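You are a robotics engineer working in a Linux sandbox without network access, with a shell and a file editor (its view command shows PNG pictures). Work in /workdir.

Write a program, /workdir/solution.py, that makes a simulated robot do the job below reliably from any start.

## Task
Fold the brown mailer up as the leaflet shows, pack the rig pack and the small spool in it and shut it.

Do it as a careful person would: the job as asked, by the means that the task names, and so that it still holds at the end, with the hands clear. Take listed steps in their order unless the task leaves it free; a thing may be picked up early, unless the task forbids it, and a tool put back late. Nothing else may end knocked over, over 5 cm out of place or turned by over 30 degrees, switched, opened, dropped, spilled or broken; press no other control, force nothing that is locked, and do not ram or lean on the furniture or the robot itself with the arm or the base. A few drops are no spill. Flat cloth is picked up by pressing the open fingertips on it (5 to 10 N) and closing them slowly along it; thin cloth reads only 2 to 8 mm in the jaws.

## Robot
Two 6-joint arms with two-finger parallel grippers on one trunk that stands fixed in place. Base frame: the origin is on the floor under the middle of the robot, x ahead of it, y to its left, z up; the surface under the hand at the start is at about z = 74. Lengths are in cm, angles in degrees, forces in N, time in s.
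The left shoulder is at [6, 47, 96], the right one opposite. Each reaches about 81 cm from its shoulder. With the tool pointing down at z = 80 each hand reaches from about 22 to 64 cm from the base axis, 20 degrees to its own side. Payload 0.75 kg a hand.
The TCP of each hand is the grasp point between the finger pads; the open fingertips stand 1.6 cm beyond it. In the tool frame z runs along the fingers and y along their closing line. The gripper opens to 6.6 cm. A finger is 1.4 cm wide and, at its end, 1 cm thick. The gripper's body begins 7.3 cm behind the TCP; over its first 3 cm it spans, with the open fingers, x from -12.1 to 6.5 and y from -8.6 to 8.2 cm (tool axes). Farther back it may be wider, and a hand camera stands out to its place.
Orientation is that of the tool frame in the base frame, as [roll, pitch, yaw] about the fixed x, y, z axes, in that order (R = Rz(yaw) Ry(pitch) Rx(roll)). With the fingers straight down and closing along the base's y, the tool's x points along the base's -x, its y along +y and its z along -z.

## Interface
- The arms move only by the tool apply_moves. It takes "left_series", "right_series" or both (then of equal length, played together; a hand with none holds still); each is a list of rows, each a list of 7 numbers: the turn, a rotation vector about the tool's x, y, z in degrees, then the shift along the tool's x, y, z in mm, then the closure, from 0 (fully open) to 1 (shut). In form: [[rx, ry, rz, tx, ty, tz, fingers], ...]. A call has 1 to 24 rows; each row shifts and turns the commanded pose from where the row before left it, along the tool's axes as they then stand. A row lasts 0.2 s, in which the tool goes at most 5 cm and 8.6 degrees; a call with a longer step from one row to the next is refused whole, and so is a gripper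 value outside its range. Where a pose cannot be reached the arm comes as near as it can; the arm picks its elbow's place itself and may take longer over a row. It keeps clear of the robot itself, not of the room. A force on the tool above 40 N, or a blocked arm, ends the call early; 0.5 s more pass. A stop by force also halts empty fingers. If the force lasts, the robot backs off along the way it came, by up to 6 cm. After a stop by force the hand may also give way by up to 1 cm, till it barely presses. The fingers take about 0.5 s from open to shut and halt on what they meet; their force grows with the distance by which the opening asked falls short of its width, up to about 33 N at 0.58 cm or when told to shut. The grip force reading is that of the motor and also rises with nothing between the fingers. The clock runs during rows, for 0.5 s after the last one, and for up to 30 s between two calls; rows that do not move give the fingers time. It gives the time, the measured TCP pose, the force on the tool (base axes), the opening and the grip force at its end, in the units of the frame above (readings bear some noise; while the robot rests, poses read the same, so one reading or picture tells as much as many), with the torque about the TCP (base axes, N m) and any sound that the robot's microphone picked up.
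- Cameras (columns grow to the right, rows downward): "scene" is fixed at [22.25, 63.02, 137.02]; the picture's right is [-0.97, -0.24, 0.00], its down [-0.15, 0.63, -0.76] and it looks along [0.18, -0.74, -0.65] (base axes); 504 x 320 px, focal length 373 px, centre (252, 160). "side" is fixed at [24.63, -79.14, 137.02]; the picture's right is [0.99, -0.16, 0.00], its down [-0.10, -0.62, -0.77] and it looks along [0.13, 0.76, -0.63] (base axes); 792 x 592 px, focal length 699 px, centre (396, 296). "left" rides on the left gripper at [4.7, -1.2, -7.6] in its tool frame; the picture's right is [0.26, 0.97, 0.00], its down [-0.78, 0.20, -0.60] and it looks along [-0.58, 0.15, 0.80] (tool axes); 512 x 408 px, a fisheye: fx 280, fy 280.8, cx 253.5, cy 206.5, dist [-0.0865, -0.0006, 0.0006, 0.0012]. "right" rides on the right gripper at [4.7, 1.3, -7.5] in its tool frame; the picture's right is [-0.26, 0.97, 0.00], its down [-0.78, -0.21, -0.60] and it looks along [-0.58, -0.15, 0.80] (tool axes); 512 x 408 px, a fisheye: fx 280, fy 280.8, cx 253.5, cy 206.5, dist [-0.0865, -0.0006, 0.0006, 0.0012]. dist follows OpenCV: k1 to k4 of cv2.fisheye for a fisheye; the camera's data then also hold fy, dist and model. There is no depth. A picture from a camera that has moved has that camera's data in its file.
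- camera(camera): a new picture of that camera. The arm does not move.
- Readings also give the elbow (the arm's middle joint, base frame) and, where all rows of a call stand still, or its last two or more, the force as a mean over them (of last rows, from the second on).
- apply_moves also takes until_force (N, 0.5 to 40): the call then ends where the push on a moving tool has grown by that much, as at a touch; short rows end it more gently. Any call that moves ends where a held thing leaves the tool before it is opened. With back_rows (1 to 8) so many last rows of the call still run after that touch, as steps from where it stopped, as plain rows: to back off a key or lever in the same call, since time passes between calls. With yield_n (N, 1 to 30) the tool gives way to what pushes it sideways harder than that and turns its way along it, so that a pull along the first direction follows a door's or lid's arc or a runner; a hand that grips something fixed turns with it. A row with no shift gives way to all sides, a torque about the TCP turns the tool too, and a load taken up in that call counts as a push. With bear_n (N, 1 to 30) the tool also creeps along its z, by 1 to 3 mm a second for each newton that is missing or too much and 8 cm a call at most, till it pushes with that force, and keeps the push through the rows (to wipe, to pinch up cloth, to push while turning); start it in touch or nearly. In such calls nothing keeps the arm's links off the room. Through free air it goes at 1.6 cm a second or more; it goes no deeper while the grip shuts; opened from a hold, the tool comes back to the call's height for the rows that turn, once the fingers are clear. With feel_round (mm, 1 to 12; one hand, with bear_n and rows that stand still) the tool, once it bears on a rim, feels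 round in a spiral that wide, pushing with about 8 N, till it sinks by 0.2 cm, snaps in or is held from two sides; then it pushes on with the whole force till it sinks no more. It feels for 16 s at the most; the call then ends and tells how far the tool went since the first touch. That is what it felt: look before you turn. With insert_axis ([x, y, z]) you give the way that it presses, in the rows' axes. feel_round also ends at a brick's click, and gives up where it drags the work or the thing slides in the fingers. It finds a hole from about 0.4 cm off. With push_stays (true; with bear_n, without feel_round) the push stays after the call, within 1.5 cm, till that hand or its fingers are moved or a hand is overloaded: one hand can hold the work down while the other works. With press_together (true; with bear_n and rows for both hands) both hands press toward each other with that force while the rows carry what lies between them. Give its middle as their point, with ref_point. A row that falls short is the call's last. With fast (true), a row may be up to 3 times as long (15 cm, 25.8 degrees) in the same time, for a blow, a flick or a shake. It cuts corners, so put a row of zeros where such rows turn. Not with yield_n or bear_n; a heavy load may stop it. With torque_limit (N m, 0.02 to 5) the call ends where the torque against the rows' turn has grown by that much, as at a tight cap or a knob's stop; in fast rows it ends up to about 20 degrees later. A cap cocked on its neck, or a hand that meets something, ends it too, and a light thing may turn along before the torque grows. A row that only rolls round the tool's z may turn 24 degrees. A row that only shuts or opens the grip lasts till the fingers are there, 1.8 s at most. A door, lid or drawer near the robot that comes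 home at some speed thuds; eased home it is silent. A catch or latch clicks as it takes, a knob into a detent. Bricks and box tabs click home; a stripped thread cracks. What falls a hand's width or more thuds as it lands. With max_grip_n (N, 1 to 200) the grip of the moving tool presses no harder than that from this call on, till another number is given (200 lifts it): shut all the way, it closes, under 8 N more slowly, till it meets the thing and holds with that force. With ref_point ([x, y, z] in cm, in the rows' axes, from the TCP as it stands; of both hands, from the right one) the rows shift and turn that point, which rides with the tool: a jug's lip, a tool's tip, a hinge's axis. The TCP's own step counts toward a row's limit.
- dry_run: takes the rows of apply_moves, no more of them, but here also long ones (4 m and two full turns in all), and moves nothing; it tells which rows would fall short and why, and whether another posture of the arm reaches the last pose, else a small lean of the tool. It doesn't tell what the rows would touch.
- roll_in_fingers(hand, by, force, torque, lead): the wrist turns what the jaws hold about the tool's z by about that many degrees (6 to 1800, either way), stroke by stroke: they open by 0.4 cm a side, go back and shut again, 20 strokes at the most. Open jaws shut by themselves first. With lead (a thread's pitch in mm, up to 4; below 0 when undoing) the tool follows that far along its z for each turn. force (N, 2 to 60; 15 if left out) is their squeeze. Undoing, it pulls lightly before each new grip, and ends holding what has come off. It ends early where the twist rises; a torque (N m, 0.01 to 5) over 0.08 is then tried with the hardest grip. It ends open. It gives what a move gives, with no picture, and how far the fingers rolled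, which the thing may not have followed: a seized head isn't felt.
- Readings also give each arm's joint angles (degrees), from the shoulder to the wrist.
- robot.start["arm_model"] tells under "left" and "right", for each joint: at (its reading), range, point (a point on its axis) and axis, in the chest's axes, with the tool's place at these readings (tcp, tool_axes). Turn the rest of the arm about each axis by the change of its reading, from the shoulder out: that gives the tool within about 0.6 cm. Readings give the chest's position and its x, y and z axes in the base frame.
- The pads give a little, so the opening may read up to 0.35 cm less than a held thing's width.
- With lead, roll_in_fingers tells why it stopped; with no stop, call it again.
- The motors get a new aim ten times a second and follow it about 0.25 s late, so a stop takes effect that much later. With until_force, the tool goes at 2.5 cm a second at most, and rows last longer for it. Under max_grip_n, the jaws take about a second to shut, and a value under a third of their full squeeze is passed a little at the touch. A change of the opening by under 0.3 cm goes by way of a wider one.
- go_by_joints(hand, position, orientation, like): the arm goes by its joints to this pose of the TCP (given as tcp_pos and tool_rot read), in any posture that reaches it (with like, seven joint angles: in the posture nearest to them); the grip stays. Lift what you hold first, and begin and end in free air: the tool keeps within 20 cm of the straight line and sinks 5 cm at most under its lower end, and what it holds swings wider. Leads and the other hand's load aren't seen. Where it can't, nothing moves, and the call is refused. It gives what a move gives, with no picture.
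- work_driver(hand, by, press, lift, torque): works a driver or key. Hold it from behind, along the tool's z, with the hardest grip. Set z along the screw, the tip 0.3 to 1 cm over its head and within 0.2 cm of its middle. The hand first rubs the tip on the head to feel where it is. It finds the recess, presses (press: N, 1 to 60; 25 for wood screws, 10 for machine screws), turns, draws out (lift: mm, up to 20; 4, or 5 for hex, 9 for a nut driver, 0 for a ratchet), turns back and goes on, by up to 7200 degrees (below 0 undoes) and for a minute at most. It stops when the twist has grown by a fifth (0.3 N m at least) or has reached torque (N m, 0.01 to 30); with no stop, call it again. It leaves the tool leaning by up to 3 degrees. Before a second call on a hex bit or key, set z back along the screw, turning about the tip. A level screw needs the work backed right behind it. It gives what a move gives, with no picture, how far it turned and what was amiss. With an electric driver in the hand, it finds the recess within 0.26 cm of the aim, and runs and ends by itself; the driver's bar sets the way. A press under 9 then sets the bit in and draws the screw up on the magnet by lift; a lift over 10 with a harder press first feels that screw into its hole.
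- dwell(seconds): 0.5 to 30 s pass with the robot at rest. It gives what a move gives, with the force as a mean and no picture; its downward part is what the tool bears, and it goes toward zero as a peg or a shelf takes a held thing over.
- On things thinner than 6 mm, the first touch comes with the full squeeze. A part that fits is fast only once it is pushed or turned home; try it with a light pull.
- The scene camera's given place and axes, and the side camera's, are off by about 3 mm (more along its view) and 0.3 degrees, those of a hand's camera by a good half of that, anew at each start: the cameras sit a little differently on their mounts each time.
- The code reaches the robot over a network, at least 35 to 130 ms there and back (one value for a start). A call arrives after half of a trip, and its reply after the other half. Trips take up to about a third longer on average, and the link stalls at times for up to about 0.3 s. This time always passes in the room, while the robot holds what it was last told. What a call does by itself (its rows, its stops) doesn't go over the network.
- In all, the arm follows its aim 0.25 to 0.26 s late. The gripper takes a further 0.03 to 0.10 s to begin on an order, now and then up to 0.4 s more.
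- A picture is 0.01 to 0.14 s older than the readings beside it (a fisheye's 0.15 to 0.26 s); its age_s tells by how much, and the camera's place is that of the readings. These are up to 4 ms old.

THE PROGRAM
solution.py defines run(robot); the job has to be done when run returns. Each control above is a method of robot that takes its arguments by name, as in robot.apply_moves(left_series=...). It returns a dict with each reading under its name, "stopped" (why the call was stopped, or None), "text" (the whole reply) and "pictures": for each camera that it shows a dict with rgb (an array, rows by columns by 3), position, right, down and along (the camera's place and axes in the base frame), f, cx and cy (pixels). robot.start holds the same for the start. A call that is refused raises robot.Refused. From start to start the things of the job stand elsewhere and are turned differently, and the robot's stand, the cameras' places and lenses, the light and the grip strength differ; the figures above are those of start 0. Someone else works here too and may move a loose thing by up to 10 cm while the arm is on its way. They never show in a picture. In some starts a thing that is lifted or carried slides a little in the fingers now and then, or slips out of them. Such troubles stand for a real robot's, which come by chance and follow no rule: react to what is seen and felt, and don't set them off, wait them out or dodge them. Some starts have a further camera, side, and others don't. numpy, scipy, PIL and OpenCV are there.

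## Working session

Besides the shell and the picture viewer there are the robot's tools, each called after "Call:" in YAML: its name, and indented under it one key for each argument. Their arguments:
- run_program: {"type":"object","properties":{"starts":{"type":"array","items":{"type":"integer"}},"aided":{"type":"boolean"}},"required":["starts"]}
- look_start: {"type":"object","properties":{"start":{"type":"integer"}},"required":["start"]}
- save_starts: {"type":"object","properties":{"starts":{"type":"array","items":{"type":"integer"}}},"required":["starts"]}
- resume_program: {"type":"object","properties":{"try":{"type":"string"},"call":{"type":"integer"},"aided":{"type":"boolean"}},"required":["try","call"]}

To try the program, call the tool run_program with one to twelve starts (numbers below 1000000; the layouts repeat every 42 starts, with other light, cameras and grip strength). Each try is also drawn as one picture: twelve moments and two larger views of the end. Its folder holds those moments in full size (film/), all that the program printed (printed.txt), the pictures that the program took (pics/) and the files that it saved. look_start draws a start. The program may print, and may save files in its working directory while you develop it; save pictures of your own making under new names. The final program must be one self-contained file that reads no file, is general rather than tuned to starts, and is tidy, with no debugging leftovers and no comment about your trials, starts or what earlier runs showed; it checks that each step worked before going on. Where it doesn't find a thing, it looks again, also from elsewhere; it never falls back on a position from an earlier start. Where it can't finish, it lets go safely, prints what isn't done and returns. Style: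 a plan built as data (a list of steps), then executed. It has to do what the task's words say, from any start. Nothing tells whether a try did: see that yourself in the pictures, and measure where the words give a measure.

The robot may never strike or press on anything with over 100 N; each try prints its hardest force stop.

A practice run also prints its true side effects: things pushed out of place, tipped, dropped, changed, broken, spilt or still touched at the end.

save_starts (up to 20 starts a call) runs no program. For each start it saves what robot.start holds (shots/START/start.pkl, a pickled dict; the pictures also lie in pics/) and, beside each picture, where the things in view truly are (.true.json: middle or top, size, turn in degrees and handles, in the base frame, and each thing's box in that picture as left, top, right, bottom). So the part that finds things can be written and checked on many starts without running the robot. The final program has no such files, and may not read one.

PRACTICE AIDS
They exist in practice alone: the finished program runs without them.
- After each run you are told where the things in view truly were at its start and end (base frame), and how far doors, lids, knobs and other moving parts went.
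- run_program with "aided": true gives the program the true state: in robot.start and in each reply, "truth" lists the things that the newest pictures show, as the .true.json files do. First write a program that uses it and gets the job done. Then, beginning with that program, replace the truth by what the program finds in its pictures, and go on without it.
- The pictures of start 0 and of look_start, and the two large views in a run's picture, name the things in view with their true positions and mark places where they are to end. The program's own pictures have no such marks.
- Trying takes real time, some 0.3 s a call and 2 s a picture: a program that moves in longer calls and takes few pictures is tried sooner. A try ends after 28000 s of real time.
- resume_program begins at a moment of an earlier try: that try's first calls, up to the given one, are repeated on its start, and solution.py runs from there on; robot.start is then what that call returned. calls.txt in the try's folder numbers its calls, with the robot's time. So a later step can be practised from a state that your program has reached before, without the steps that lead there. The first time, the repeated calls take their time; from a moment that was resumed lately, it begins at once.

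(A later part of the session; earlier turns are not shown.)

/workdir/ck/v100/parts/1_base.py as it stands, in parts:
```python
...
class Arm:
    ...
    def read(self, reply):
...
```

```bash
cd /workdir; sed -n 420,822p parts/5_job.py
```

```text
        self.go(arm, *over, sliding=True)
        self.wait(seconds)
        self.go(arm, *back, sliding=True)
        self.look()

    def crease_front(self):
        """The right hand presses the right flap on the table while the left folds the front wall far over.
        The nearer the two are to one line, the less the blank turns away."""
        def plan(place, tilt, spin):
            x, azimuth = place
            R = self.box.tool(azimuth, tilt, azimuth + spin)
            p = self.box.at(x, 2.5, CARD + lowest(R))
            return [[Way(p + 6 * EZ, R, 0), Way(p + .8 * EZ), Way(p, push=-18 * EZ, rows=3)]]
        keys = ranked([(11.5, 0), (13, 0), (15, 0), (17.5, 0), (19.7, 0), (17.5, -25), (19.7, -25)], (45, 35, 52), (0, 180, 270))
        _, (ways,) = self.begin(self.right, plan, keys, enough=.9)
        self.go(self.right, *ways)
        self.grips[self.right] = Grip('flap', None, 0)
        self.rig.bear(self.right, 20)
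        self.push(self.left, 'front', lambda *key: front_ways(self.box, 6.8, *key, 157, 88), ranked((19, 14, 9, 4), SPINS, (0, 15), cost=.45), 6, 88,
                  front_earL=-14, front_earR=-14)
        self.park(self.right)

    def raise_back(self):
        """Roll the back wall far over by its ear, then slide the mailer to its next place."""
        self.park(self.right)
        there, start, rolls = self.boxing(), self.box.pose, self.box['back'] < 55
        light = self.box.folded(back=80, back_earL=0, lift=.7)
        places = [np.array([39, np.clip(start[1], 17, 22) + by, -67]) for by in range(7)]
        place = min(places, key=lambda pose: self.crowding(light, start, pose) + .15 * pose[1])
        via = self.halfway(light.moved(place if rolls else start), there)

        def route(box):
            up = box.moved(place).folded(back=95, back_earL=0)
            roll = [up, up.folded(back=136, back_earL=-17), up] if box['back'] < 55 else []
            light = (roll or [box])[-1].folded(back=80, back_earL=0, lift=.7)
            return roll + [light, light.moved(via), light.moved(there), light.moved(there).folded(lift=0)]
        keys = [(180 - slope, 2.2) for slope in (22, 28, 36)]
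        firsts = [angle - min(self.box['back_earL'] + self.box['back'], 58) for angle in (58, 51, 45)]
        self.pinch(self.left, 'back_earL', (-10.9, 8.6), keys, route, firsts, .7)
        states = route(self.box)
        self.maybe(*(dict(back=angle, back_earL=max(44 - angle, 3)) for angle in range(0, 85, 14)))
        if len(states) > 4:
            self.lead(self.left, *states[:2])
            self.wait(5)
        self.lead(self.left, *states[-5:])
        self.let_go(self.left)
        self.box = self.box.folded(back=73, back_earL=5)
        self.look()

    def hold_back(self):
        """The right hand pinches the back wall from its right end, sets it upright and presses it down."""
        keys = [(slope, 6 / cosd(slope)) for slope in (26, 30, 33, 36)]
        self.pinch(self.right, 'back', (7.2, 8.6), keys, lambda box: [box.folded(back=UPRIGHT)], slack=1.5,
                   but=['back_earR', 'lid', 'wingR'], push=16)

    def recline(self):
        """Bend the lid back out of the way. Its wing may catch behind the right hand till that lets go."""
        _, (over, back) = self.begin(self.left, lambda *key: recline_ways(self.box, *key, -84),
                                     product((270, 235), SPINS), ['tuck'])
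        self.box = self.box.folded(lid=-78, wingR=38)
        self.maybe(*(dict(lid=lid, wingR=-.4 * lid) for lid in range(-63, 1, 14)))
        self.grips[self.right].after = dict(lid=-46, wingR=22)
        self.go(self.left, *over)
        self.wait(2)
        self.go(self.left, *back)
        self.look()

    def fold_ear(self, name):
        """A straight ear is easily mistaken, so the first sweep begins as far out as it can stand.
        The fingers only get at a back ear past a folded front one by brushing that."""
        sign, back = SIDE[name[-1]], name.startswith('back')
        twin = ('front_ear' if back else 'back_ear') + name[-1]
        farthest, brushes = 180 if self.sweeps[name] else 5 if back else -14, back and self.sweeps[twin]

        def plan(lean, spin):
            def axes(angle):
                part = np.clip((angle - 15) / 55, 0, 1) if back else 1
                return self.box.tool(90 - sign * (90 + lean[0] * part), 48 + (lean[1] - 48) * part, spin)
            point = (sign * 11.8, 6.6) if back else (sign * 11.7, -6.6)
            box = self.box.folded(**{name: min(self.box[name], farthest)})
            return push_ways(box, name, point, 156 + 2 * self.attempt, 80, axes, [] if brushes else [twin])
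        leans = [(35, 40), (35, 25), (0, 35), (70, 35), (70, 25)] if back else [(15, 38), (30, 38), (0, 38), (35, 27), (60, 30)]
        keys, also = ranked(leans, SPINS), dict(front=78) if name == 'front_earL' else {twin: 72} if brushes else {}
        if sign > 0:
            self.present(self.right, plan, keys, [name], self.tipped())
        self.push(self.hand(name[-1]), name, plan, keys, 3, 86, **also)
        self.sweeps[name] += 1

    def ear_in_the_way(self, side):
        """An ear that stands out over a side flap would stop it. It is put right while there are rounds to spare."""
        return self.round < 2 and self.box['outer' + side] < 30 and min(self.box[ear] for ear in ears(side)) < 66

    def right_front(self):
        """Set the front wall upright."""
        self.push(self.left, 'front', lambda spin: front_ways(self.box, -3.5, 4, spin, 0, 97, 82), product(SPINS), 1, 88)

    def close_left(self):
        """The right hand raises the mailer so that the left gets under the flap and rolls it over."""
        key, (scoop, lift, _, over, roll) = self.begin(self.left, lambda *key: side_ways('L', *key, self.box, self.box, 9),
                                                       product((-.4, -1.1), (180, 0), (8, 0, 14)), side_angles('L'))
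        if self.ear_in_the_way('L'):
            return
        level = self.box.folded(back=UPRIGHT - min(self.round, 2))
        self.maybe(*side_outcomes('L'))
        self.lead(self.right, level.folded(tip=-5, lift=1.05) if level['outerL'] < 30 else level)
        self.go(self.left, *scoop)
        self.lead(self.right, level, push=16)
        self.go(self.left, *lift, *over, *roll, sliding=True)
        self.latch(self.left, 'L', *key)

    def close_right(self):
        """The right hand raises the flap of the tipped mailer. The left hand sets that down and makes way."""
        left, right = self.left, self.right
        there = self.station(CLOSING, self.box.folded(tip=0, lift=0, **side_angles('R', 90, 90, 90)))
        plan = lambda *key: side_ways('R', *key, self.box, self.box.moved(there).folded(tip=0, lift=0), -10)
        keys = list(product((-.4,), (180, 0), (14, 8, 20, 0, -10)))
        self.present(right, plan, keys, side_angles('R'), self.tipped())
        key, (scoop, lift, down, over, roll) = self.begin(right, plan, keys, side_angles('R'))
        if self.ear_in_the_way('R'):
            return
        self.maybe(*side_outcomes('R'))
        self.go(right, *scoop)
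        self.go(right, *lift)
        held = [Way(*self.grips[left].pose(way.box)) for way in down]
        self.rig.play({right: right.path(down), left: left.path(held)})
        self.box = over[-1].box
        try:
            self.go(right, *over)
        except Stuck:
            for twist in (0, 14, 20):
                with suppress(Stuck):
                    self.go(right, *draw_out_ways(self.box, 'R', *key[:2], twist), sliding=True)
                    break
            raise
        self.let_go(left)
        self.go(left, Way(left.pose(left.want)[0] + 1.5 * EZ - 7 * self.box.R[:, 0]))
        self.go(right, *roll, sliding=True)
        self.latch(right, 'R', *key)

    def latch(self, arm, side, along, spin, lean):
        """Squeeze the double wall and rock the hand, now hard, now lightly, till the tab drops into its slot."""
        box, clicks = self.box, self.rig.clicks
        p, upright = astride(box, side, along, spin, lean)
        self.box = box.folded(**side_outcomes(side)[0], front=87, back=UPRIGHT)
        tilted = lambda tilt: box.tool(90 + 90 * SIDE[side], tilt, spin, lean)
        most = next((tilt for tilt in range(14, 0, -2) if arm.reaches(p, tilted(tilt))), 0)
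        self.go(arm, Way(p, upright, 0, rows=2), Way(rows=2), sliding=True)
        for gap, push, tilts in ROCKING:
            self.go(arm, *[Way(p, tilted(min(tilt, most)), gap, -push * EZ, 3) for tilt in tilts], sliding=True)
            if self.rig.clicks > clicks:
                self.latched.add(side)
                break
        self.go(arm, Way(p, upright, push=NOTHING, rows=2), Way(gap=3, rows=3), Way(p + 7.5 * EZ), sliding=True)
        self.look()

    def latch_again(self, side):
        key = self.over_wall(self.hand(side), side)
        self.maybe(*side_outcomes(side))
        self.latch(self.hand(side), side, *key)

    def seat(self, side):
        """Press a side wall's top strip, so that its tab goes all the way into the base."""
        arm, clicks = self.hand(side), self.rig.clicks
        if self.box['outer' + side] < 75:
            raise Stuck('the side has sprung open')

        def plan(*key):
            p, R = astride(self.box, side, *key, 1.05, 6.15)
            return [[Way(p + 2.5 * EZ, R, 0), Way(p + .5 * EZ), Way(p, push=-(28 + 3 * self.attempt) * EZ, rows=4), Way(rows=3),
                     Way(p + .3 * EZ, push=NOTHING, rows=2), Way(p + 5 * EZ)]]
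        _, (ways,) = self.begin(arm, plan, product((-.4,), (180, 0), (8, 14, 0, 20)))
        self.box = self.box.folded(**side_angles(side, 90, 93, 86))
        self.maybe(*side_outcomes(side)[1:3], *[side_angles(side, 90, 66, 112)] * (side not in self.latched))
        self.go(arm, *ways)
        self.look()
        clicked = side in self.latched or self.rig.clicks > clicks
        if self.box['outer' + side] > 82 and (clicked or self.attempt and self.box['top' + side] > 84):
            self.seated.add(side)
            self.settled.update(side_outcomes(side)[0], **side_angles(side, 90, 91, 88))
        if len(self.seated) == 2:
            self.settled.update(front=87, back=UPRIGHT)

    def over_wall(self, arm, side, *states):
        """Set the open fingers astride a side wall, in a way that allows for these states."""
        def plan(*key):
            p, R = astride(self.box, side, *key)
            return [[Way(p + 7.5 * EZ, R, 3.4), Way(p)],
                    [Way(*astride(state, side, *key), 1, box=state) for state in self.box.toward(*states)[::3]]]
        if states or not self.holds('back'):
            self.park(self.other(arm))
        key, (ways, _) = self.begin(arm, plan, product((-1,), (180, 0), (14, 7, 0, -7)),
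                                    [*side_angles(side), *ears(side)], 3)
        self.go(arm, *ways)
        return key

    def tipped(self):
        """States with the right end in the air, those that suit the right arm best first."""
        ranked = sorted(product((0, -2, 3), (0, 2, 4, 7), (0, -12, 12), (0, 2, 4)),
                        key=lambda change: length(np.multiply(change, [1, 1, .25, .8])))
        return [self.box.moved(np.add(TIPPED, change[:3])).folded(tip=10, lift=change[3]) for change in ranked]

    def tip_up(self):
        """Raise the mailer's right end by its left wall."""
        key = self.over_wall(self.left, 'L', self.box.folded(tip=10), self.tipped()[0], self.box.moved(CLOSING))
        self.grips[self.left] = Grip('wall', lambda box: astride(box, 'L', *key), 3, 6.5)
        self.go(self.left, Way(gap=0, rows=4))
        self.lead(self.left, self.box.folded(tip=10))

    def spot(self, item):
        """Where an item lies, if a camera sees it now."""
        places = (item.spot(self.eyes.view(name)) for name in ['right'] + self.eyes.fixed)
        return next((place for place in places if place is not None and
                     (item.name in self.fetched or not self.box.contains(place[:3]))), None)

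    def find_item(self, item):
        for lookout in [None] + LOOKOUTS:
            if lookout:
                self.travel(self.right, self.right.posture(np.array(lookout), hand_axes(270, 15, 90)), OPEN)
            place = self.spot(item)
            if place is not None:
                return place
        raise Stuck(f'the {item.name} is not to be seen')

    def pack(self, item):
        self.park(self.left)
        place = self.find_item(item)
        if not self.box.contains(place[:3]):
            (self.draw_nearer if lies_too_far(item, place) else self.fetch)(item, place)
            place = self.find_item(item)
        if self.box.contains(place[:3]):
            self.packed.add(item.name)

    def draw_nearer(self, item, place):
        key = self.approach(self.right, partial(hook_ways, item, place), ranked((42, 45, 48, 51), (90, 270)), ['boards'], 1)
        place = self.spot(item)
        if place is None:
            raise Stuck(f'the {item.name} is not where it was')
        self.go(self.right, *hook_ways(item, place, *key)[0])

    def fetch(self, item, place):
        """Pick an item up and lay it in the mailer."""
        arm, slot = self.right, item.slot
        plan = lambda *key: pack_ways(self.box, item, place, slot, *key)
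        for _ in range(4):
            keys = ranked((20, 28), range(0, 360, 20) if item.round else (place[3], place[3] + 180), (270, 90),
                          (0, 8, -8, 15, -15, 21, -21, 27, -27, 33, -33, 38, -38))
            keys = {key: cost + max(abs(key[-1]) - 21, 0) / 50 for key, cost in keys.items()}
            gate, grasp, *key = self.approach(arm, plan, keys, ['boards'], 1)
            before, place = place, self.spot(item)
            if place is None:
                raise Stuck(f'the {item.name} is not where it was')
            twist = 0 if item.round else wrap(2 * (place[3] - grasp)) / 2
            if length(place[:2] - before[:2]) < 1.5 and abs(twist) < 10:
                break
        else:
            raise Stuck(f'the {item.name} does not stay in its place')
        key = gate, grasp + twist, *key
        place = self.grasp(item, place, plan(*key)[0][0].R)
        self.fetched.add(item.name)
        self.go(arm, *[replace(way, gap=0) for way in plan(*key)[1]])
        self.look()
        slot -= self.off_middle(item) @ self.box.R[:, 0]
        _, _, enter, leave = plan(*key)
        self.go(arm, *[replace(way, gap=0) for way in enter])
        self.go(arm, *leave)

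    def grasp(self, item, place, R):
        """Stop just over an item, shift the open jaws till the hand's camera sees it between them, and take it."""
        arm, trim = self.right, NOTHING
        for _ in range(3):
            self.go(arm, Way(place[:3] - held_middle(R) - 3.2 * R[:, 2] + trim, R, OPEN, step=1.5), free=True)
            seen, tips = item.spot(self.eyes.view('right'), place[2] - THICK / 2), arm.pose(arm.q)[0]
            if seen is not None and length(seen[:2] - place[:2]) > 2:
                raise Stuck(f'the {item.name} is not where it was')
            place, trim = place if seen is None else seen, (arm.pose(arm.want)[0] - tips) @ R[:, 1] * R[:, 1]
            if abs((place[:3] - tips) @ R[:, 1]) < .17:
                break
        self.go(arm, Way(place[:3] - held_middle(R) + trim, step=1))
        if (arm.pose(arm.q)[0] - arm.pose(arm.want)[0])[2] > .85:
            raise Stuck(f'a finger has come down on the {item.name}')
        self.go(arm, Way(gap=0, rows=4))
        if abs(arm.width - item.width) > .6:
            raise Stuck(f'the hand missed the {item.name}')
        return place

    def off_middle(self, item):
        """How far an item sits from its proper place in the right hand."""
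        p, R = self.right.pose(self.right.q)
        middle = p + held_middle(R)
        seen = item.spot(self.eyes.view('right'), middle[2] - THICK / 2)
        return NOTHING if seen is None or length(seen[:3] - middle) > 2.5 else seen[:3] - middle

    def hold_lid(self):
        """The left hand pinches the lid across the flat wing, sets it upright and slides the mailer to its last place."""
        self.park(self.right)
        there = self.station(SHUTTING, self.box.folded(lid=0))
        route = lambda box: [box.folded(lid=0, wingL=0), box.folded(lid=0, wingL=0).moved(there)]
        keys = [(180 - slope, 7.3 / cosd(slope)) for slope in (4, 10, 18)]
        self.pinch(self.left, 'lid', (-5.3, 17.8), keys, route, slack=3, but=['wingL', 'tuck'])
        self.maybe(dict(lid=-45))
        self.lead(self.left, *route(self.box))
        self.look()

    def hold_down(self):
        """Where that wing is already folded, the left hand presses the left wall down instead."""
        def plan(tilt, spin):
            R = self.box.tool(180, tilt, spin)
            p = self.box.at(-8.2, -3.8, 6.1 + lowest(R))
            return [[Way(p + 2 * EZ - 3 * self.box.R[:, 0], R, 0), Way(p + .8 * EZ), Way(p, push=-16 * EZ, rows=3)]]
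        self.park(self.right)
        _, (ways,) = self.begin(self.left, plan, ranked((22, 30, 40), (90, 270, 0, 180)), ['wingL'])
        self.go(self.left, *ways)
        self.grips[self.left] = Grip('strip', None, 0, 5)

    def clasp_lid(self):
        """The right hand folds its wing on to the lid and takes the lid over by it. A lid that has been shut before is bent back."""
        def plan(*key):
            leaning = [on_wing(self.box.folded(lid=lid), 'R', *key, angle) for lid, angle in ((0, 178), (LEAN, 178), (LEAN, 100))]
            return wing_ways(self.box, 'R', *key, 178)[0], leaning
        arm = self.right
        key, (over, _) = self.begin(arm, plan, ranked((14, 18, 8, 23), (1, -1)), ['wingR', 'lid', 'tuck'])
        self.maybe(wingR=(0, 105))
        self.go(arm, *over, Way(gap=0, rows=3), sliding=True)
        self.go(arm, Way(gap=.4, rows=3), Way(gap=0, rows=3), sliding=True)
        pose = lambda box: attrgetter('p', 'R')(on_wing(box, 'R', *key, 178, 0))
        self.grips[arm] = Grip('wing', pose, after=dict(wingR=102), leave=lambda box: wing_ways(box, 'R', *key, 178)[1])
        if not .45 < arm.width < 1.3:
            raise Stuck('the right wing got away')
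        self.box, self.others = self.box.folded(wingR=174), []
        if self.box['lid'] > LEAN:
            self.lead(arm, self.box.folded(lid=-12), bearing=3)
            self.wait(2)
        self.let_go(self.left)
        self.set_lid(self.shutting(2)[0])

    def shutting(self, lid):
        """States in which the lid may be shut, the best first."""
        there = self.station(SHUTTING, self.box.folded(lid=0))
        return [self.box.moved(there + [0, *shift]).folded(lid=lid, **LEVEL) for shift in
                ((0, 0), (0, 5), (2, 0), (2, 5), (0, -4), (0, 10), (-2, 8), (4, 5))]

    def set_lid(self, state):
        """The right hand takes the mailer to a state by its lid, and keeps it down on the table."""
        self.lead(self.right, state, push=5, bearing=2)
        self.look()

    def fold_wing(self):
        top = 162 + 5 * self.attempt
        self.push(self.left, 'wingL', lambda *key: wing_ways(self.box, 'L', *key, top), product((10, 4, 18), (1, -1)), 3, 93,
                  but=['lid', 'tuck'])

    def curl_tuck(self):
        """The left hand folds the tuck flap and takes the lid over by its corner."""
        plan = lambda *key: (curl_ways(self.box, *key), *shut_ways(self.box, *key))
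        move = self.left, plan, ranked((12, 9, 15, 6), (90,), cost=.05), ['tuck', 'lid', 'wingR']
        self.set_lid(self.suited(*move, self.shutting(LEAN)))
        key, (curl, _, _) = self.begin(*move)
        self.maybe(dict(lid=33, tuck=2), tuck=(0, 66))
        self.go(self.left, *curl, sliding=True)
        self.grips[self.left] = Grip('corner', None, OPEN, 6, dict(tuck=60), key=key)
        self.box = self.box.folded(tuck=108)
        self.let_go(self.right)
        self.look()
        if self.box['tuck'] < 72:       # its edge may be lost against the background, but its face would show
            standing = self.box.folded(tuck=max(self.box['tuck'], 35))
            face = np.array([standing.on('tuck', x, y) for x, y in product(np.arange(-6, 6.1, 1.5), range(23, 27))])
            if self.eyes.view('left').no_card_at(face) > .3:
                self.box = self.box.folded(tuck=100)

    def prop(self):
        """The right hand stands behind the mailer, which would slide away as the corner is squeezed."""
        plan = lambda *key: prop_ways(self.box, *key)
        room, _, key, _, _ = self.choose(self.right, plan, ranked((0, 1.5, 3, 5), (18, 25), (50, 60, 70), SPINS, cost=.15), ['back'], 1)
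        if room > -.4:
            _, (ways,) = self.begin(self.right, plan, [key], ['back'], 1)
            self.go(self.right, *ways)
            self.grips[self.right] = Grip('prop', None, 0, 6)

    def tuck_in(self):
        """The left hand shuts the lid, with the tuck flap inside the front wall."""
        shut, leave = shut_ways(self.box, *self.grips.pop(self.left).key)
        self.maybe(*(dict(lid=lid, tuck=64) for lid in (0, 15, 32, 49)), dict(lid=49, tuck=36), dict(lid=73, tuck=100))
        self.box = self.box.folded(lid=88, tuck=90)
        self.go(self.left, *shut, squeeze=8, sliding=True)
        self.wait(4)
        self.go(self.left, *leave, sliding=True)
        self.park(self.right)
        self.look()

    def press_lid(self):
        def plan(spin):
            p, R = self.box.at(0, -3.3, 6.25), self.box.tool(0, 0, spin)
            return [[Way(p + 6 * EZ, R, 0), Way(p + 2.4 * EZ), Way(p, step=.5), Way(push=-(12 + 5 * self.attempt) * EZ, rows=5),
                     Way(rows=3), Way(p + .4 * EZ, push=NOTHING, rows=2), Way(p + 8 * EZ)]]
        _, (ways,) = self.begin(self.left, plan, product((0, 90, 180, 270)), ['lid', 'tuck'])
        self.box = self.box.folded(lid=90, tuck=90)
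        self.maybe(dict(lid=49, tuck=68), lid=(62, 90))
        self.go(self.left, *ways[:-2])
        self.wait(4)
        self.go(self.left, *ways[-2:])
        self.presses += 1
        self.look()
```

```bash
cd /workdir; cat parts/4_moves.py; cat tools/replay.py; cat tools/strip.py
```

```text
# ---------------------------------------------------------------- getting there

def ranked(first, *others, cost=.2):
    """Keys, each with the room that it must gain to be taken: the later in the first list, the more."""
    return {(choice, *rest): cost * rank for rank, choice in enumerate(first) for rest in product(*others)}


@dataclass
class Grip:
    """A hold on the mailer, with the hand's pose for any state of it."""
    name: str
    pose: callable
    gap: float = 2.8
    back: float = 7
    after: dict = field(default_factory=dict)       # the angles that hinges spring to when the hold ends
    leave: callable = None                          # the ways by which it ends, where opening the hand won't do
    key: tuple = ()                                 # the variant of the move that made it


class Hands:
    """Keeps track of the mailer, picks the variant of a move that leaves most room, and gets there."""

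    def __init__(self, robot):
        self.rig = Rig(robot)
        self.eyes = Eyes(self.rig)
        self.left, self.right = self.rig.arms['left'], self.rig.arms['right']
        self.go, self.wait = self.rig.go, self.rig.wait
        self.box, self.others, self.table, self.grips = Box((38, 15, -90)), [], None, {}
        self.settled = {}       # the angles of hinges that are fast

    def hand(self, side):
        return self.left if side == 'L' else self.right

    def other(self, arm):
        return self.right if arm is self.left else self.left

    def obstacle(self, arm):
        return cKDTree(hand_points(*arm.pose(arm.want), arm.gap)[::2]), cKDTree(forearm_points(arm, arm.want))

    def room(self, arm, q, way, obstacle, but=()):
        """The least distance from the arm to anything, and to what. Card that cuts the hand counts as less than none."""
        (p, R), box, gap = arm.pose(q), way.box or self.box, way.gap
        hand, whole, forearm = hand_points(p, R, gap, way.touch), hand_points(p, R, gap), forearm_points(arm, q)
        as_read = hand_points(*arm.pose(q, np.zeros(12)), gap) if off_stand(whole) < 4 else whole
        card = min(box.distance(hand, but), box.distance(whole, set(PANELS) - set(way.shun)) if way.shun else 9)
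        apart = min(tree.query(points, distance_upper_bound=14)[0].min() - 1.5 - 3.5 * (i + j)
                    for i, tree in enumerate(obstacle) for j, points in enumerate((hand[::2], forearm)))
        return min((min(card, 3 * card - .8), 'the mailer'), (apart, 'the other arm'),
                   ((hand if way.touch > 2 else whole)[:, 2].min() - TABLE, 'the table'),
                   (min(off_stand(whole), off_stand(as_read)), 'the stand'),
                   (self.table.room(hand if 'boards' in but else whole) if self.table else 9, 'the things around'))

    @staticmethod
    def postures(arm, ways, flip):
        out = [None]
        for way in ways:
            q = arm.posture(way.p, way.R, out[-1])
            if q is None:
                return None
            out.append(flipped(q + arm.errors[:6]) - arm.errors[:6] if flip and len(out) == 1 else q)
        return np.array(out[1:])

    def choose(self, arm, plan, keys, but=(), enough=1.5):
        """The room that the best variant leaves, what limits it, its key, and its first way and posture."""
        obstacle, variants = self.obstacle(self.other(arm)), []
        for key, cost in keys.items() if isinstance(keys, dict) else product(keys, [0]):
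            ways = list(arm.filled(sum(plan(*key), [])))
            for Q in (self.postures(arm, ways, flip) for flip in (False, True)):
                if Q is not None and leeway(Q) > 0:
                    variants.append((min(leeway(Q) / 5, enough), cost + abs(Q[0] - arm.want)[3:].sum() / 2000, key, ways, Q))
        score, best = -99, (-99, 'the joints', None, None, None)
        for bound, cost, key, ways, Q in sorted(variants, key=lambda variant: variant[1] - variant[0]):
            least = bound, 'the joints'
            for way, q in zip(ways, Q):
                if least[0] - cost <= score:
                    break
                least = min(least, self.room(arm, q, way, obstacle, but))
            if least[0] - cost > score:
                score, best = least[0] - cost, (*least, key, ways[0], Q[0])
        return best

    def approach(self, arm, plan, keys, but=(), enough=1.5):
        room, limit, key, way, q = self.choose(arm, plan, keys, but, enough)
        if room < -.4:
            raise Stuck(f'the {arm.name} arm has no room for {limit}')
        self.travel(arm, q, way.gap)
        return key

    def begin(self, arm, plan, keys, but=(), enough=1.5):
        """Go to the start of a move and look again. Gives its key and its parts, planned from that look."""
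        keys = keys if isinstance(keys, dict) else list(keys)
        self.let_go(arm)
        for _ in range(3):
            before, key = self.box, self.approach(arm, plan, keys, but, enough)
            self.look()
            if self.box.apart(before) < 2:
                return key, plan(*key)
        raise Stuck('the mailer does not stay in its place')

    def travel(self, arm, q, gap=None, detours=2):
        """Go to a posture, over the mailer as high as need be."""
        gap = arm.gap if gap is None else gap
        obstacle, routes = self.obstacle(self.other(arm)), []
        room = lambda posture, opening: self.room(arm, posture, Way(gap=opening, touch=-1), obstacle)[0]
        ends = (arm.want, room(arm.want, arm.gap)), (q, room(q, gap))
        flips = min(q[4] * np.sign(arm.want[4]), abs(arm.want[4])) < 15
        wanted = lambda posture: min(2 + 3 * flips, *(there - .3 + abs(posture - end).max() / 10 for end, there in ends))
        for rise in (0, 4, 9, 15, 22, 30):
            stops = [arm.want, arm.higher(arm.want, rise), arm.higher(q, rise), q]
            legs = [np.linspace(a, b, int(max(abs(b - a) * [2, 2, 2, 1, 1, 1]) / 7) + 2)[1:]
                    for a, b in zip(stops, stops[1:])]
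            routes.append((min(room(posture, opening) - wanted(posture)
                               for leg, opening in zip(legs, (arm.gap, max(gap, arm.gap), gap)) for posture in leg), legs))
            if routes[-1][0] >= 0:
                break
        slack, legs = max(routes, key=lambda route: route[0])
        if slack < -1.5 - 3 * flips:
            if not detours:
                raise Stuck(f'the {arm.name} arm finds no free way')
            self.step_aside(arm, lambda posture: room(posture, arm.gap))
            return self.travel(arm, q, gap, detours - 1)
        if (np.vstack(legs)[:, 4] * np.sign(arm.want[4])).min() < 15:
            for leg in legs:
                self.hop(arm, leg[-1])
            legs = [], [q], [q]
        rows = [(posture, opening, NOTHING) for leg, opening in zip(legs, (arm.gap, gap, gap)) for posture in leg]
        self.rig.play({arm: rows}, free=True)
        if arm.adrift:
            self.hop(arm, arm.higher(q, 1))
            self.rig.play({arm: rows[-1:] * 2})

    def step_aside(self, arm, room):
        """Shift the hand a little, in the direction that has most room."""
        p, R = arm.pose(arm.want)

        def worth(shift):
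            Q = [arm.posture(p + part * shift, R, arm.want) for part in (.15, .3, .5, .75, 1)]
            rooms = [-99 if q is None or leeway(q) < 0 else room(q) for q in Q]
            return min(rooms) + .2 * rooms[-1]
        shifts = [7 * unit(heading(azimuth) + up * EZ) for azimuth in range(0, 360, 45) for up in (.2, 1.2)]
        self.go(arm, Way(p + max(shifts + [7 * EZ, -7 * R[:, 2]], key=worth)))

    def hop(self, arm, q, splits=2):
        if abs(q - arm.want).max() < .1:
            return
        try:
            self.rig.jump(arm, q)
        except self.rig.robot.Refused:
            if not splits:
                raise Stuck(f'the {arm.name} arm cannot change its posture') from None
            self.hop(arm, (arm.want + q) / 2, splits - 1)
            self.hop(arm, q, splits - 1)

    def park(self, arm):
        self.let_go(arm)
        q = arm.posture(np.array([41, -MIRROR[arm.name] * 40, 102.]), frame(-EZ, EY))
        if abs(q - arm.want).max() > 1:
            self.travel(arm, q)

    def holds(self, name):
        return any(grip.name == name and .05 < arm.width < 1.6 for arm, grip in self.grips.items())

    def lead(self, arm, *states, push=None, bearing=0):
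        """Take the held mailer through these states, bearing down on the way and with a push at the end."""
        self.go(arm, *[Way(*self.grips[arm].pose(state), push=-bearing * EZ) for state in self.box.toward(*states)],
                *[Way(push=-push * EZ, rows=2)] if push else [])
        self.box = states[-1]

    def suited(self, arm, plan, keys, but, states):
        """The first of the states that the other hand can hold the mailer in and that leaves this one room for a move."""
        holder, best = self.other(arm), (-99, self.box)
        box, want = self.box, holder.want
        for state in states:
            q = holder.posture(*self.grips[holder].pose(state), want)
            room = -99 if q is None else min(leeway(q) / 5, self.table.room_to_lie(state.rim()) - .3)
            if room > best[0]:
                self.box, holder.want = state, q
                best = max(best, (min(room, self.choose(arm, plan, keys, but, .8)[0]), state), key=lambda pair: pair[0])
                self.box, holder.want = box, want
            if best[0] > .6:
                break
        return best[1]

    def present(self, arm, *move):
        """The other hand brings the mailer to such a state."""
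        box, state = self.box, self.suited(arm, *move)
        if box.apart(state) + abs(state['lift'] - box['lift']) > 1:
            self.park(arm)
            self.lead(self.other(arm), box.folded(lift=max(state['lift'], box['lift'])), state)

    def let_go(self, arm):
        """Set down and release what the hand holds, and draw it back."""
        if arm not in self.grips:
            return
        grip = self.grips[arm]
        if self.holds(grip.name) and abs(self.box['tip']) > 5:
            self.lead(arm, self.box.folded(**LEVEL))
        del self.grips[arm]
        self.others += [{name: self.box[name]} for name in grip.after] + [{'lid': 2}] * (grip.name == 'wing')
        self.box = self.box.folded(**LEVEL, **grip.after)
        p, R = arm.pose(arm.want)
        ways = grip.leave(self.box) if grip.leave else [Way(gap=grip.gap, rows=3), Way(p - grip.back * R[:, 2])]
        self.go(arm, Way(push=NOTHING, rows=2), *ways, sliding=True)

    def back_off(self, arm):
        """After a move that failed: ease the hand off, open it a little and draw it back."""
        if arm in self.grips:
            return self.let_go(arm)
        p, R = arm.pose(arm.want)
        if self.box.distance(hand_points(p, R, arm.width)) < (9 if arm.adrift else 2) or p[2] < TABLE + 4:
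            gap = min(arm.width + 1.2, OPEN) if arm.width > .15 else 0
            self.go(arm, Way(p + .6 * EZ, push=NOTHING, rows=2), Way(gap=gap, rows=3), sliding=True)
            self.go(arm, Way(p + 7 * unit(EZ - R[:, 2])), sliding=True)

    def cameras_near(self):
        arms = [arm for arm in (self.left, self.right) if length(arm.pose(arm.q)[0] - self.box.at(0, 4, 4)) < 36]
        return self.eyes.fixed + [arm.name for arm in arms]

    def maybe(self, *others, **ranges):
        """Tell the next look what else a move may come to: other sets of angles, or a hinge anywhere in a range."""
        self.others = [*others] + [{name: angle} for name, (low, high) in ranges.items()
                                   for angle in np.arange(low, high + 1, 14)]

    def look(self, odds=3):
        """Fit the mailer to new pictures."""
        box = self.box.folded(**self.settled)
        others = [box.folded(**angles) for angles in self.others if max(abs(box[name] - angles[name]) for name in angles) > 7]
        doubt = {'x': 1, 'y': 1, 'yaw': 3, **{name: 3 for name in HINGES if box[name]},
                 **{name: 8 for angles in self.others for name in angles},
                 **({'tip': 2, 'rock': 3} if self.holds('wing') else {})}
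        self.box, self.others = self.observe([box] + others, doubt, odds), []

    def observe(self, states, doubt, odds):
        views = [self.eyes.view(name) for name in self.cameras_near()]
        found = self.eyes.track(states, views, doubt, [name for name in HINGES if name not in self.settled], odds)
        if not found.likely:
            raise Stuck('the mailer is not where it should be')
        return found.box

    def crowding(self, state, *poses):
        """How much too near the boards the mailer comes, in this state, as it slides through the poses."""
        rim, table = state.moved(NOTHING).rim(), self.table
        low = rim[rim[:, 2] < TABLE + 2.7]
        rooms = [table.at(table.to_board, low @ turn(EZ * pose[2]).T + [*pose[:2], 0]).min()
                 for a, b in zip(poses, poses[1:]) for pose in np.linspace(a, b, 9)[1:]]
        return np.mean(np.maximum(3 - np.array(rooms), 0)**2)

    def halfway(self, state, goal):
        """The pose by way of which the mailer slides to a goal, round the boards."""
        middle, swing = (state.pose + goal) / 2, (goal - state.pose)[2] / 2
        detours = np.array(list(product((0, -2), range(0, 9, 2), (0, swing / 2, swing))))
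        return middle + min(detours, key=lambda by: self.crowding(state, state.pose, middle + by, goal) + length(by * [.1, .1, .01]))

    def station(self, ideal, state, hand=np.array([[0, 0, 99]]), swing=20):
        """The pose nearest to the ideal one at which the mailer, in this state, is clear of everything,
        and the points of a hand that works on it are clear of the stand."""
        rim = state.moved(NOTHING).rim()
        shifts = np.array(list(product(np.arange(-8, 8.1), np.arange(-8, 12.1), np.arange(-swing, swing + 1, 4))))
        costs, best = length(shifts * [1, .8, .2]), (np.inf, None)
        for cost, pose in sorted(zip(costs, shifts + ideal), key=lambda pair: pair[0]):
            if cost > best[0]:
                break
            placed = lambda points: points @ turn(EZ * pose[2]).T + [*pose[:2], 0]
            room = min(self.table.room_to_lie(placed(rim)), off_stand(placed(hand)) + .8)
            best = min(best, (cost + 6 * max(1.5 - room, 0), pose), key=lambda pair: pair[0])
        return best[1]

"offline looks at the pictures of an unaided run"
import sys,glob,os,pickle; sys.path[:0]=['/workdir','/workdir/tools']
from harness import *
from common import load,loadpic
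from looks import draw,tile,sheet
class Rb: pass
class Replay:
    def __init__(s,run):
        s.run=run=f'/workdir/runs/{run}'; d,T=load(int(run.split('start')[1])); rb=Rb(); rb.start=d; s.job=j=Job(rb)
        F=sorted(f for f in glob.glob(run+'/pics/*.png') if not os.path.basename(f).startswith('000'))
        s.pics=dict(zip([int(l.split()[0]) for l in open(run+'/calls.txt') if l.split()[-1]=='camera'],F)); s.mount={}
        for n,a in j.rig.arms.items():
            p,R=a.read_pose; c=d['pictures'][n]; s.mount[n]=R.T@(np.array(c['position'])-p),R.T@np.array([c[k] for k in('right','down','along')]).T
        it=iter(s.pics); j.rig.picture=lambda name:s.picture(next(it)); j.park=lambda a:None; j.travel=lambda *a:None; j.attempt=0; j.survey()
    def picture(s,call):
        f=s.pics[call]; c=loadpic(f); n=f[:-4].split('_')[-1]
        if n in s.mount:
            t,M=s.mount[n]; R=Rotation.from_matrix(np.array([c[k] for k in('right','down','along')]).T@M.T).as_matrix(); a=s.job.rig.arms[n]
            q=joints_for(n,c['position']-R@t,R)
            if q is not None: a.q=a.want=q
        return c
    def views(s,call,widths={}):
        calls=[]
        while call in s.pics: calls.append(call); call+=1
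        P=[(s.pics[c][:-4].split('_')[-1],s.picture(c)) for c in calls]; out=[]
        for n,w in widths.items(): s.job.rig.arms[n].width=w
        for n,p in P: v=s.job.eyes.view(n,p); v.name,v.raw=n,p['rgb']; out.append(v)
        return out
fmt=lambda b:str(b.pose)+' '+' '.join(f'{short(k)}={v:.0f}' for k,v in b.angles.items() if abs(v)>.5)
"strip.py RUN CAMERA x0 y0 x1 y1 FIRST LAST EVERY OUT [cols] [scale]: crops of a run's pictures with their times"
import sys,glob,cv2,numpy as np
run,cam=sys.argv[1:3]; x0,y0,x1,y1,a,b,ev=map(int,sys.argv[3:10]); cols=int(sys.argv[11]) if len(sys.argv)>11 else 6; sc=float(sys.argv[12]) if len(sys.argv)>12 else 1
calls=[l.split() for l in open(run+'/calls.txt')]; cams=[c for c in calls if c[3]=='camera']
fs=[f for f in sorted(glob.glob(run+'/pics/*.png')) if not f.split('/')[-1].startswith('000')]
T=[(f,c) for f,c in zip(fs,cams) if cam in f.split('/')[-1] and a<=float(c[1])<=b][::ev]; ims=[]
for f,c in T:
    im=cv2.resize(cv2.imread(f)[y0:y1,x0:x1],None,fx=sc,fy=sc,interpolation=cv2.INTER_CUBIC); cv2.putText(im,f'{c[1]}s c{c[0]} #{f.split("/")[-1][:3]}',(2,12),0,.42,(0,255,255),1); ims.append(im)
while len(ims)%cols: ims.append(ims[0]*0)
cv2.imwrite(sys.argv[10],np.vstack([np.hstack(ims[i:i+cols]) for i in range(0,len(ims),cols)])); print(len(T),len(cams),len(fs))
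```

```bash
cd /workdir; cat /tmp/ends.py; python /tmp/ends.py 101 view/e101.png 141 142 148 151; ls runs/101_start151 runs/101_start151/film; cat /tmp/r129.py; cat /tmp/room.py; ls shots | tr '\n' ' '
```

```text
import sys, glob, json
import numpy as np
from PIL import Image, ImageDraw
run=sys.argv[1]; starts=sys.argv[3:]
tiles=[]
for s in starts:
    d=f'runs/{run}_start{s}'
    fs=sorted(glob.glob(d+'/film/*.png'))
    im=Image.open(fs[-1]).convert('RGB')
    tiles.append((s,im))
    print(s, im.size, fs[-1])
W=520;H=390
out=Image.new('RGB',(W*4,H*((len(tiles)+3)//4)))
for i,(s,im) in enumerate(tiles):
    t=im.resize((W,H),Image.LANCZOS); ImageDraw.Draw(t).text((4,4),s,fill='yellow')
    out.paste(t,(W*(i%4),H*(i//4)))
out.save(sys.argv[2])
141 (640, 400) runs/101_start141/film/11_254s.png
142 (640, 400) runs/101_start142/film/11_622s.png
148 (640, 400) runs/101_start148/film/11_433s.png
151 (640, 400) runs/101_start151/film/11_751s.png
runs/101_start151:
calls.txt
film
film.png
pics
printed.txt
solution.py

runs/101_start151/film:
00_0s.png
01_78s.png
02_146s.png
03_230s.png
04_330s.png
05_391s.png
06_454s.png
07_547s.png
08_600s.png
09_637s.png
10_695s.png
11_751s.png
import sys; sys.path[:0]=['/workdir','/workdir/tools']
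from replay import *
import time, pickle
np.set_printoptions(precision=1,suppress=True,linewidth=200)
r=Replay('099_start129'); e=r.job.eyes
settled={**side_outcomes('L')[0], **side_angles('L',90,91,88)}
base=Box((32,13,-90),dict(front=86,back=86,lid=-46,wingR=22,back_earR=86,front_earR=-14,tip=10,outerR=0,**settled))
rows=[]; out={}
def look(call,box,others,widths,odds=3,probe=()):
    V=r.views(call,widths); box=box.folded(**settled)
    oth=[box.folded(**a) for a in others if max(abs(box[n]-a[n]) for n in a)>7]
    doubt={'x':1,'y':1,'yaw':3,**{n:3 for n in HINGES if box[n]},**{n:8 for a in others for n in a}}
    t=time.time(); f=e.track([box]+oth,V,doubt,[n for n in HINGES if n not in settled],odds)
    print(call,fmt(f.box),'score %.0f'%f.score,f.right,f.wrong,'%.1fs'%(time.time()-t))
    for n in probe:
      for a in (55,70,86):
        g=e.best_of([f.box.folded(**{n:a})],V,{**doubt,n:8},0); print('   ',n,a,'->%.0f'%g.box[n],'score %.0f'%g.score,g.right,g.wrong)
    rows.append([tile(v,draw(v,f.box),f.box.at(0,0,4),360) for v in V]); out[call]=f.box.pose,f.box.angles
    return f.box
W=dict(left=1.,right=0)
rng=lambda n,lo,hi:[{n:a} for a in np.arange(lo,hi+1,14)]
b=look(293,base,rng('back_earR',0,99),W)
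b=look(298,b,[],W)
b=look(305,b.folded(front_earR=86),rng('front_earR',-14,99)+rng('back_earR',b['back_earR']-14,b['back_earR']+14),W,probe=['back_earR'])
b=look(312,b,[],W)
b=look(319,b.folded(back_earR=86),rng('back_earR',b['back_earR'],99)+rng('front_earR',b['front_earR']-14,b['front_earR']+14),W,probe=['front_earR'])
b=look(326,b,[],W,probe=['front_earR'])
b=look(347,b.folded(tip=0,**side_outcomes('R')[0]).moved((31,9.5,-92)),side_outcomes('R'),dict(left=3,right=3))
b=look(353,b,[],dict(left=3.4,right=3))
b=look(362,b,[],dict(left=3.4,right=3))
pickle.dump(out,open('/tmp/s129.pkl','wb'))
sheet(rows[2:7],'view/a.png')
import sys; sys.path[:0]=['/workdir','/workdir/tools']
from replay import *
import time, pickle
r=Replay('099_start129'); j=r.job; S=pickle.load(open('/tmp/s129.pkl','rb'))
def test(label,box,name,shun=True,but=(),top=156):
    j.box=box; sign,back=1,name.startswith('back')
    j.left.want=j.left.q=j.left.posture(*astride(box,'L',-1,180,14)); j.left.gap=0
    j.right.want=j.right.q=j.right.posture(np.array([41,-40,102.]),frame(-EZ,EY))
    twin=('front_ear' if back else 'back_ear')+'R'
    def plan(lean,spin):
        def axes(angle):
            part=np.clip((angle-15)/55,0,1) if back else 1
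            return j.box.tool(90-sign*(90+lean[0]*part),48+(lean[1]-48)*part,spin)
        point=(sign*11.8,6.6) if back else (sign*11.7,-6.6)
        return push_ways(j.box,name,point,top,80,axes,[twin] if shun else [])
    leans=[(35,40),(35,25),(0,35),(70,35),(70,25)] if back else [(15,38),(30,38),(0,38),(35,27),(60,30)]
    t=time.time(); c=j.choose(j.right,plan,ranked(leans,SPINS),[name,*but],1.2); print(label,name,'shun',shun,but,top,'%.2f'%c[0],c[1:3],'%.1fs'%(time.time()-t))
b=Box(*S[362]).folded(tip=10)
for name in('back_earR','front_earR'):
    test('as was',b,name); test('as was',b,name,False); test('flat flap',b.folded(outerR=0,topR=0,innerR=0),name)
    test('twin 86',b.folded(**{('front_earR' if name[0]=='b' else 'back_earR'):86}),name)
    test('as was',b,name,True,list(side_angles('R')))
    test('as was',b,name,False,['front_earR','back_earR'])
    test('as was',b,name,True,(),135)
0 1 10 1000 11 12 121 125 126 129 13 136 138 14 15 16 17 18 19 2 20 2001 21 22 23 24 25 26 27 28 29 3 30 3002 31 32 33 34 35 36 37 38 39 4 40 40003 41 5 50004 6 600005 7 700006 8 800007 9 
```

Call:
save_starts:
  starts: [141,142,148,151]

```text
shots/141: start.pkl, pics/000_scene.true.json, pics/000_right.true.json, pics/000_left.true.json, pics/000_side.true.json
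shots/142: start.pkl, pics/000_scene.true.json, pics/000_right.true.json, pics/000_left.true.json, pics/000_side.true.json
shots/148: start.pkl, pics/000_scene.true.json, pics/000_right.true.json, pics/000_left.true.json, pics/000_side.true.json
shots/151: start.pkl, pics/000_scene.true.json, pics/000_right.true.json, pics/000_left.true.json, pics/000_side.true.json
```

View /workdir/view/e101.png

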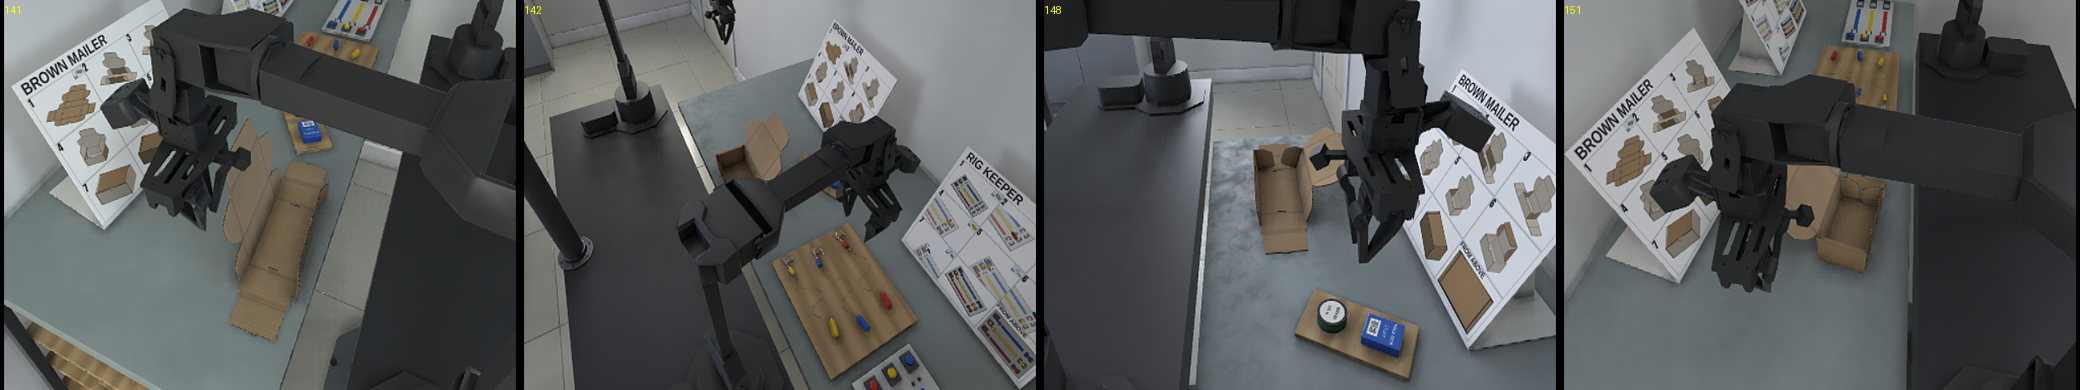

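```bash
cd /workdir; awk '$2>=445 && $2<=612' runs/101_start151/calls.txt | cut -c1-150 | head -120; ls runs/101_start151/pics | head -8
```

```text
302 446.2 s dwell
303 448.7 s apply_moves
304 448.8 s camera
305 448.9 s camera
306 449.1 s camera
307 449.3 s camera
308 453.9 s apply_moves
309 454.1 s camera
310 454.2 s camera
311 454.4 s camera
312 454.6 s camera
313 458.9 s apply_moves
314 462.5 s dwell
315 464.9 s apply_moves
316 465.1 s camera
317 465.2 s camera
318 465.4 s camera
319 465.6 s camera
320 471.1 s apply_moves
321 472.2 s apply_moves
322 476.1 s apply_moves
323 476.2 s camera
324 476.4 s camera
325 476.6 s camera
326 476.7 s camera
327 478.6 s apply_moves
328 481.4 s apply_moves
329 483.3 s apply_moves
330 484.7 s apply_moves
331 490.1 s apply_moves
332 491.5 s apply_moves
333 497.0 s apply_moves
334 499.9 s apply_moves
335 502.3 s apply_moves
336 502.5 s camera
337 502.6 s camera
338 502.8 s camera
339 502.9 s camera
340 536.1 s apply_moves
341 537.0 s go_by_joints
342 538.0 s apply_moves
343 543.6 s apply_moves
344 545.4 s apply_moves
345 546.3 s go_by_joints
346 547.3 s apply_moves
347 547.4 s camera
348 547.6 s camera
349 547.8 s camera
350 548.0 s camera
351 548.1 s camera
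352 548.3 s camera
353 557.8 s apply_moves
354 557.9 s camera
355 558.0 s camera
356 558.2 s camera
357 560.1 s apply_moves
358 561.6 s apply_moves
359 562.9 s apply_moves
360 565.5 s apply_moves
361 569.4 s apply_moves
362 569.5 s camera
363 569.6 s camera
364 569.9 s camera
365 570.0 s camera
366 571.9 s apply_moves
367 574.7 s apply_moves
368 576.6 s apply_moves
369 578.2 s apply_moves
370 580.7 s apply_moves
371 581.9 s apply_moves
372 585.3 s apply_moves
373 586.7 s apply_moves
374 589.1 s apply_moves
375 592.1 s apply_moves
376 594.0 s apply_moves
377 596.9 s apply_moves
378 600.0 s apply_moves
379 603.0 s apply_moves
380 605.5 s apply_moves
381 605.6 s camera
382 605.7 s camera
383 605.9 s camera
384 606.0 s camera
000_left.json
000_left.png
000_right.json
000_right.png
000_scene.json
000_scene.png
000_side.json
000_side.png
```

```bash
cd /workdir; python - <<'E'
import json
print(open('runs/101_start151/pics/000_side.json').read()[:600])
E
python tools/strip.py runs/101_start151 side 200 100 620 420 470 760 1 view/a.png 4 1.2;python tools/strip.py runs/101_start151 right 0 0 512 408 470 760 1 view/b.png 4 .9
```

```text
{"position": [-43.56, 143.42, 222.25], "right": [-0.8696, -0.4937, 0.0], "down": [-0.3262, 0.5745, -0.7507], "along": [0.3706, -0.6528, -0.6607], "f": 813.3, "cx": 396.0, "cy": 296.0, "age_s": 0.098}
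13 222 222
8 222 222
```

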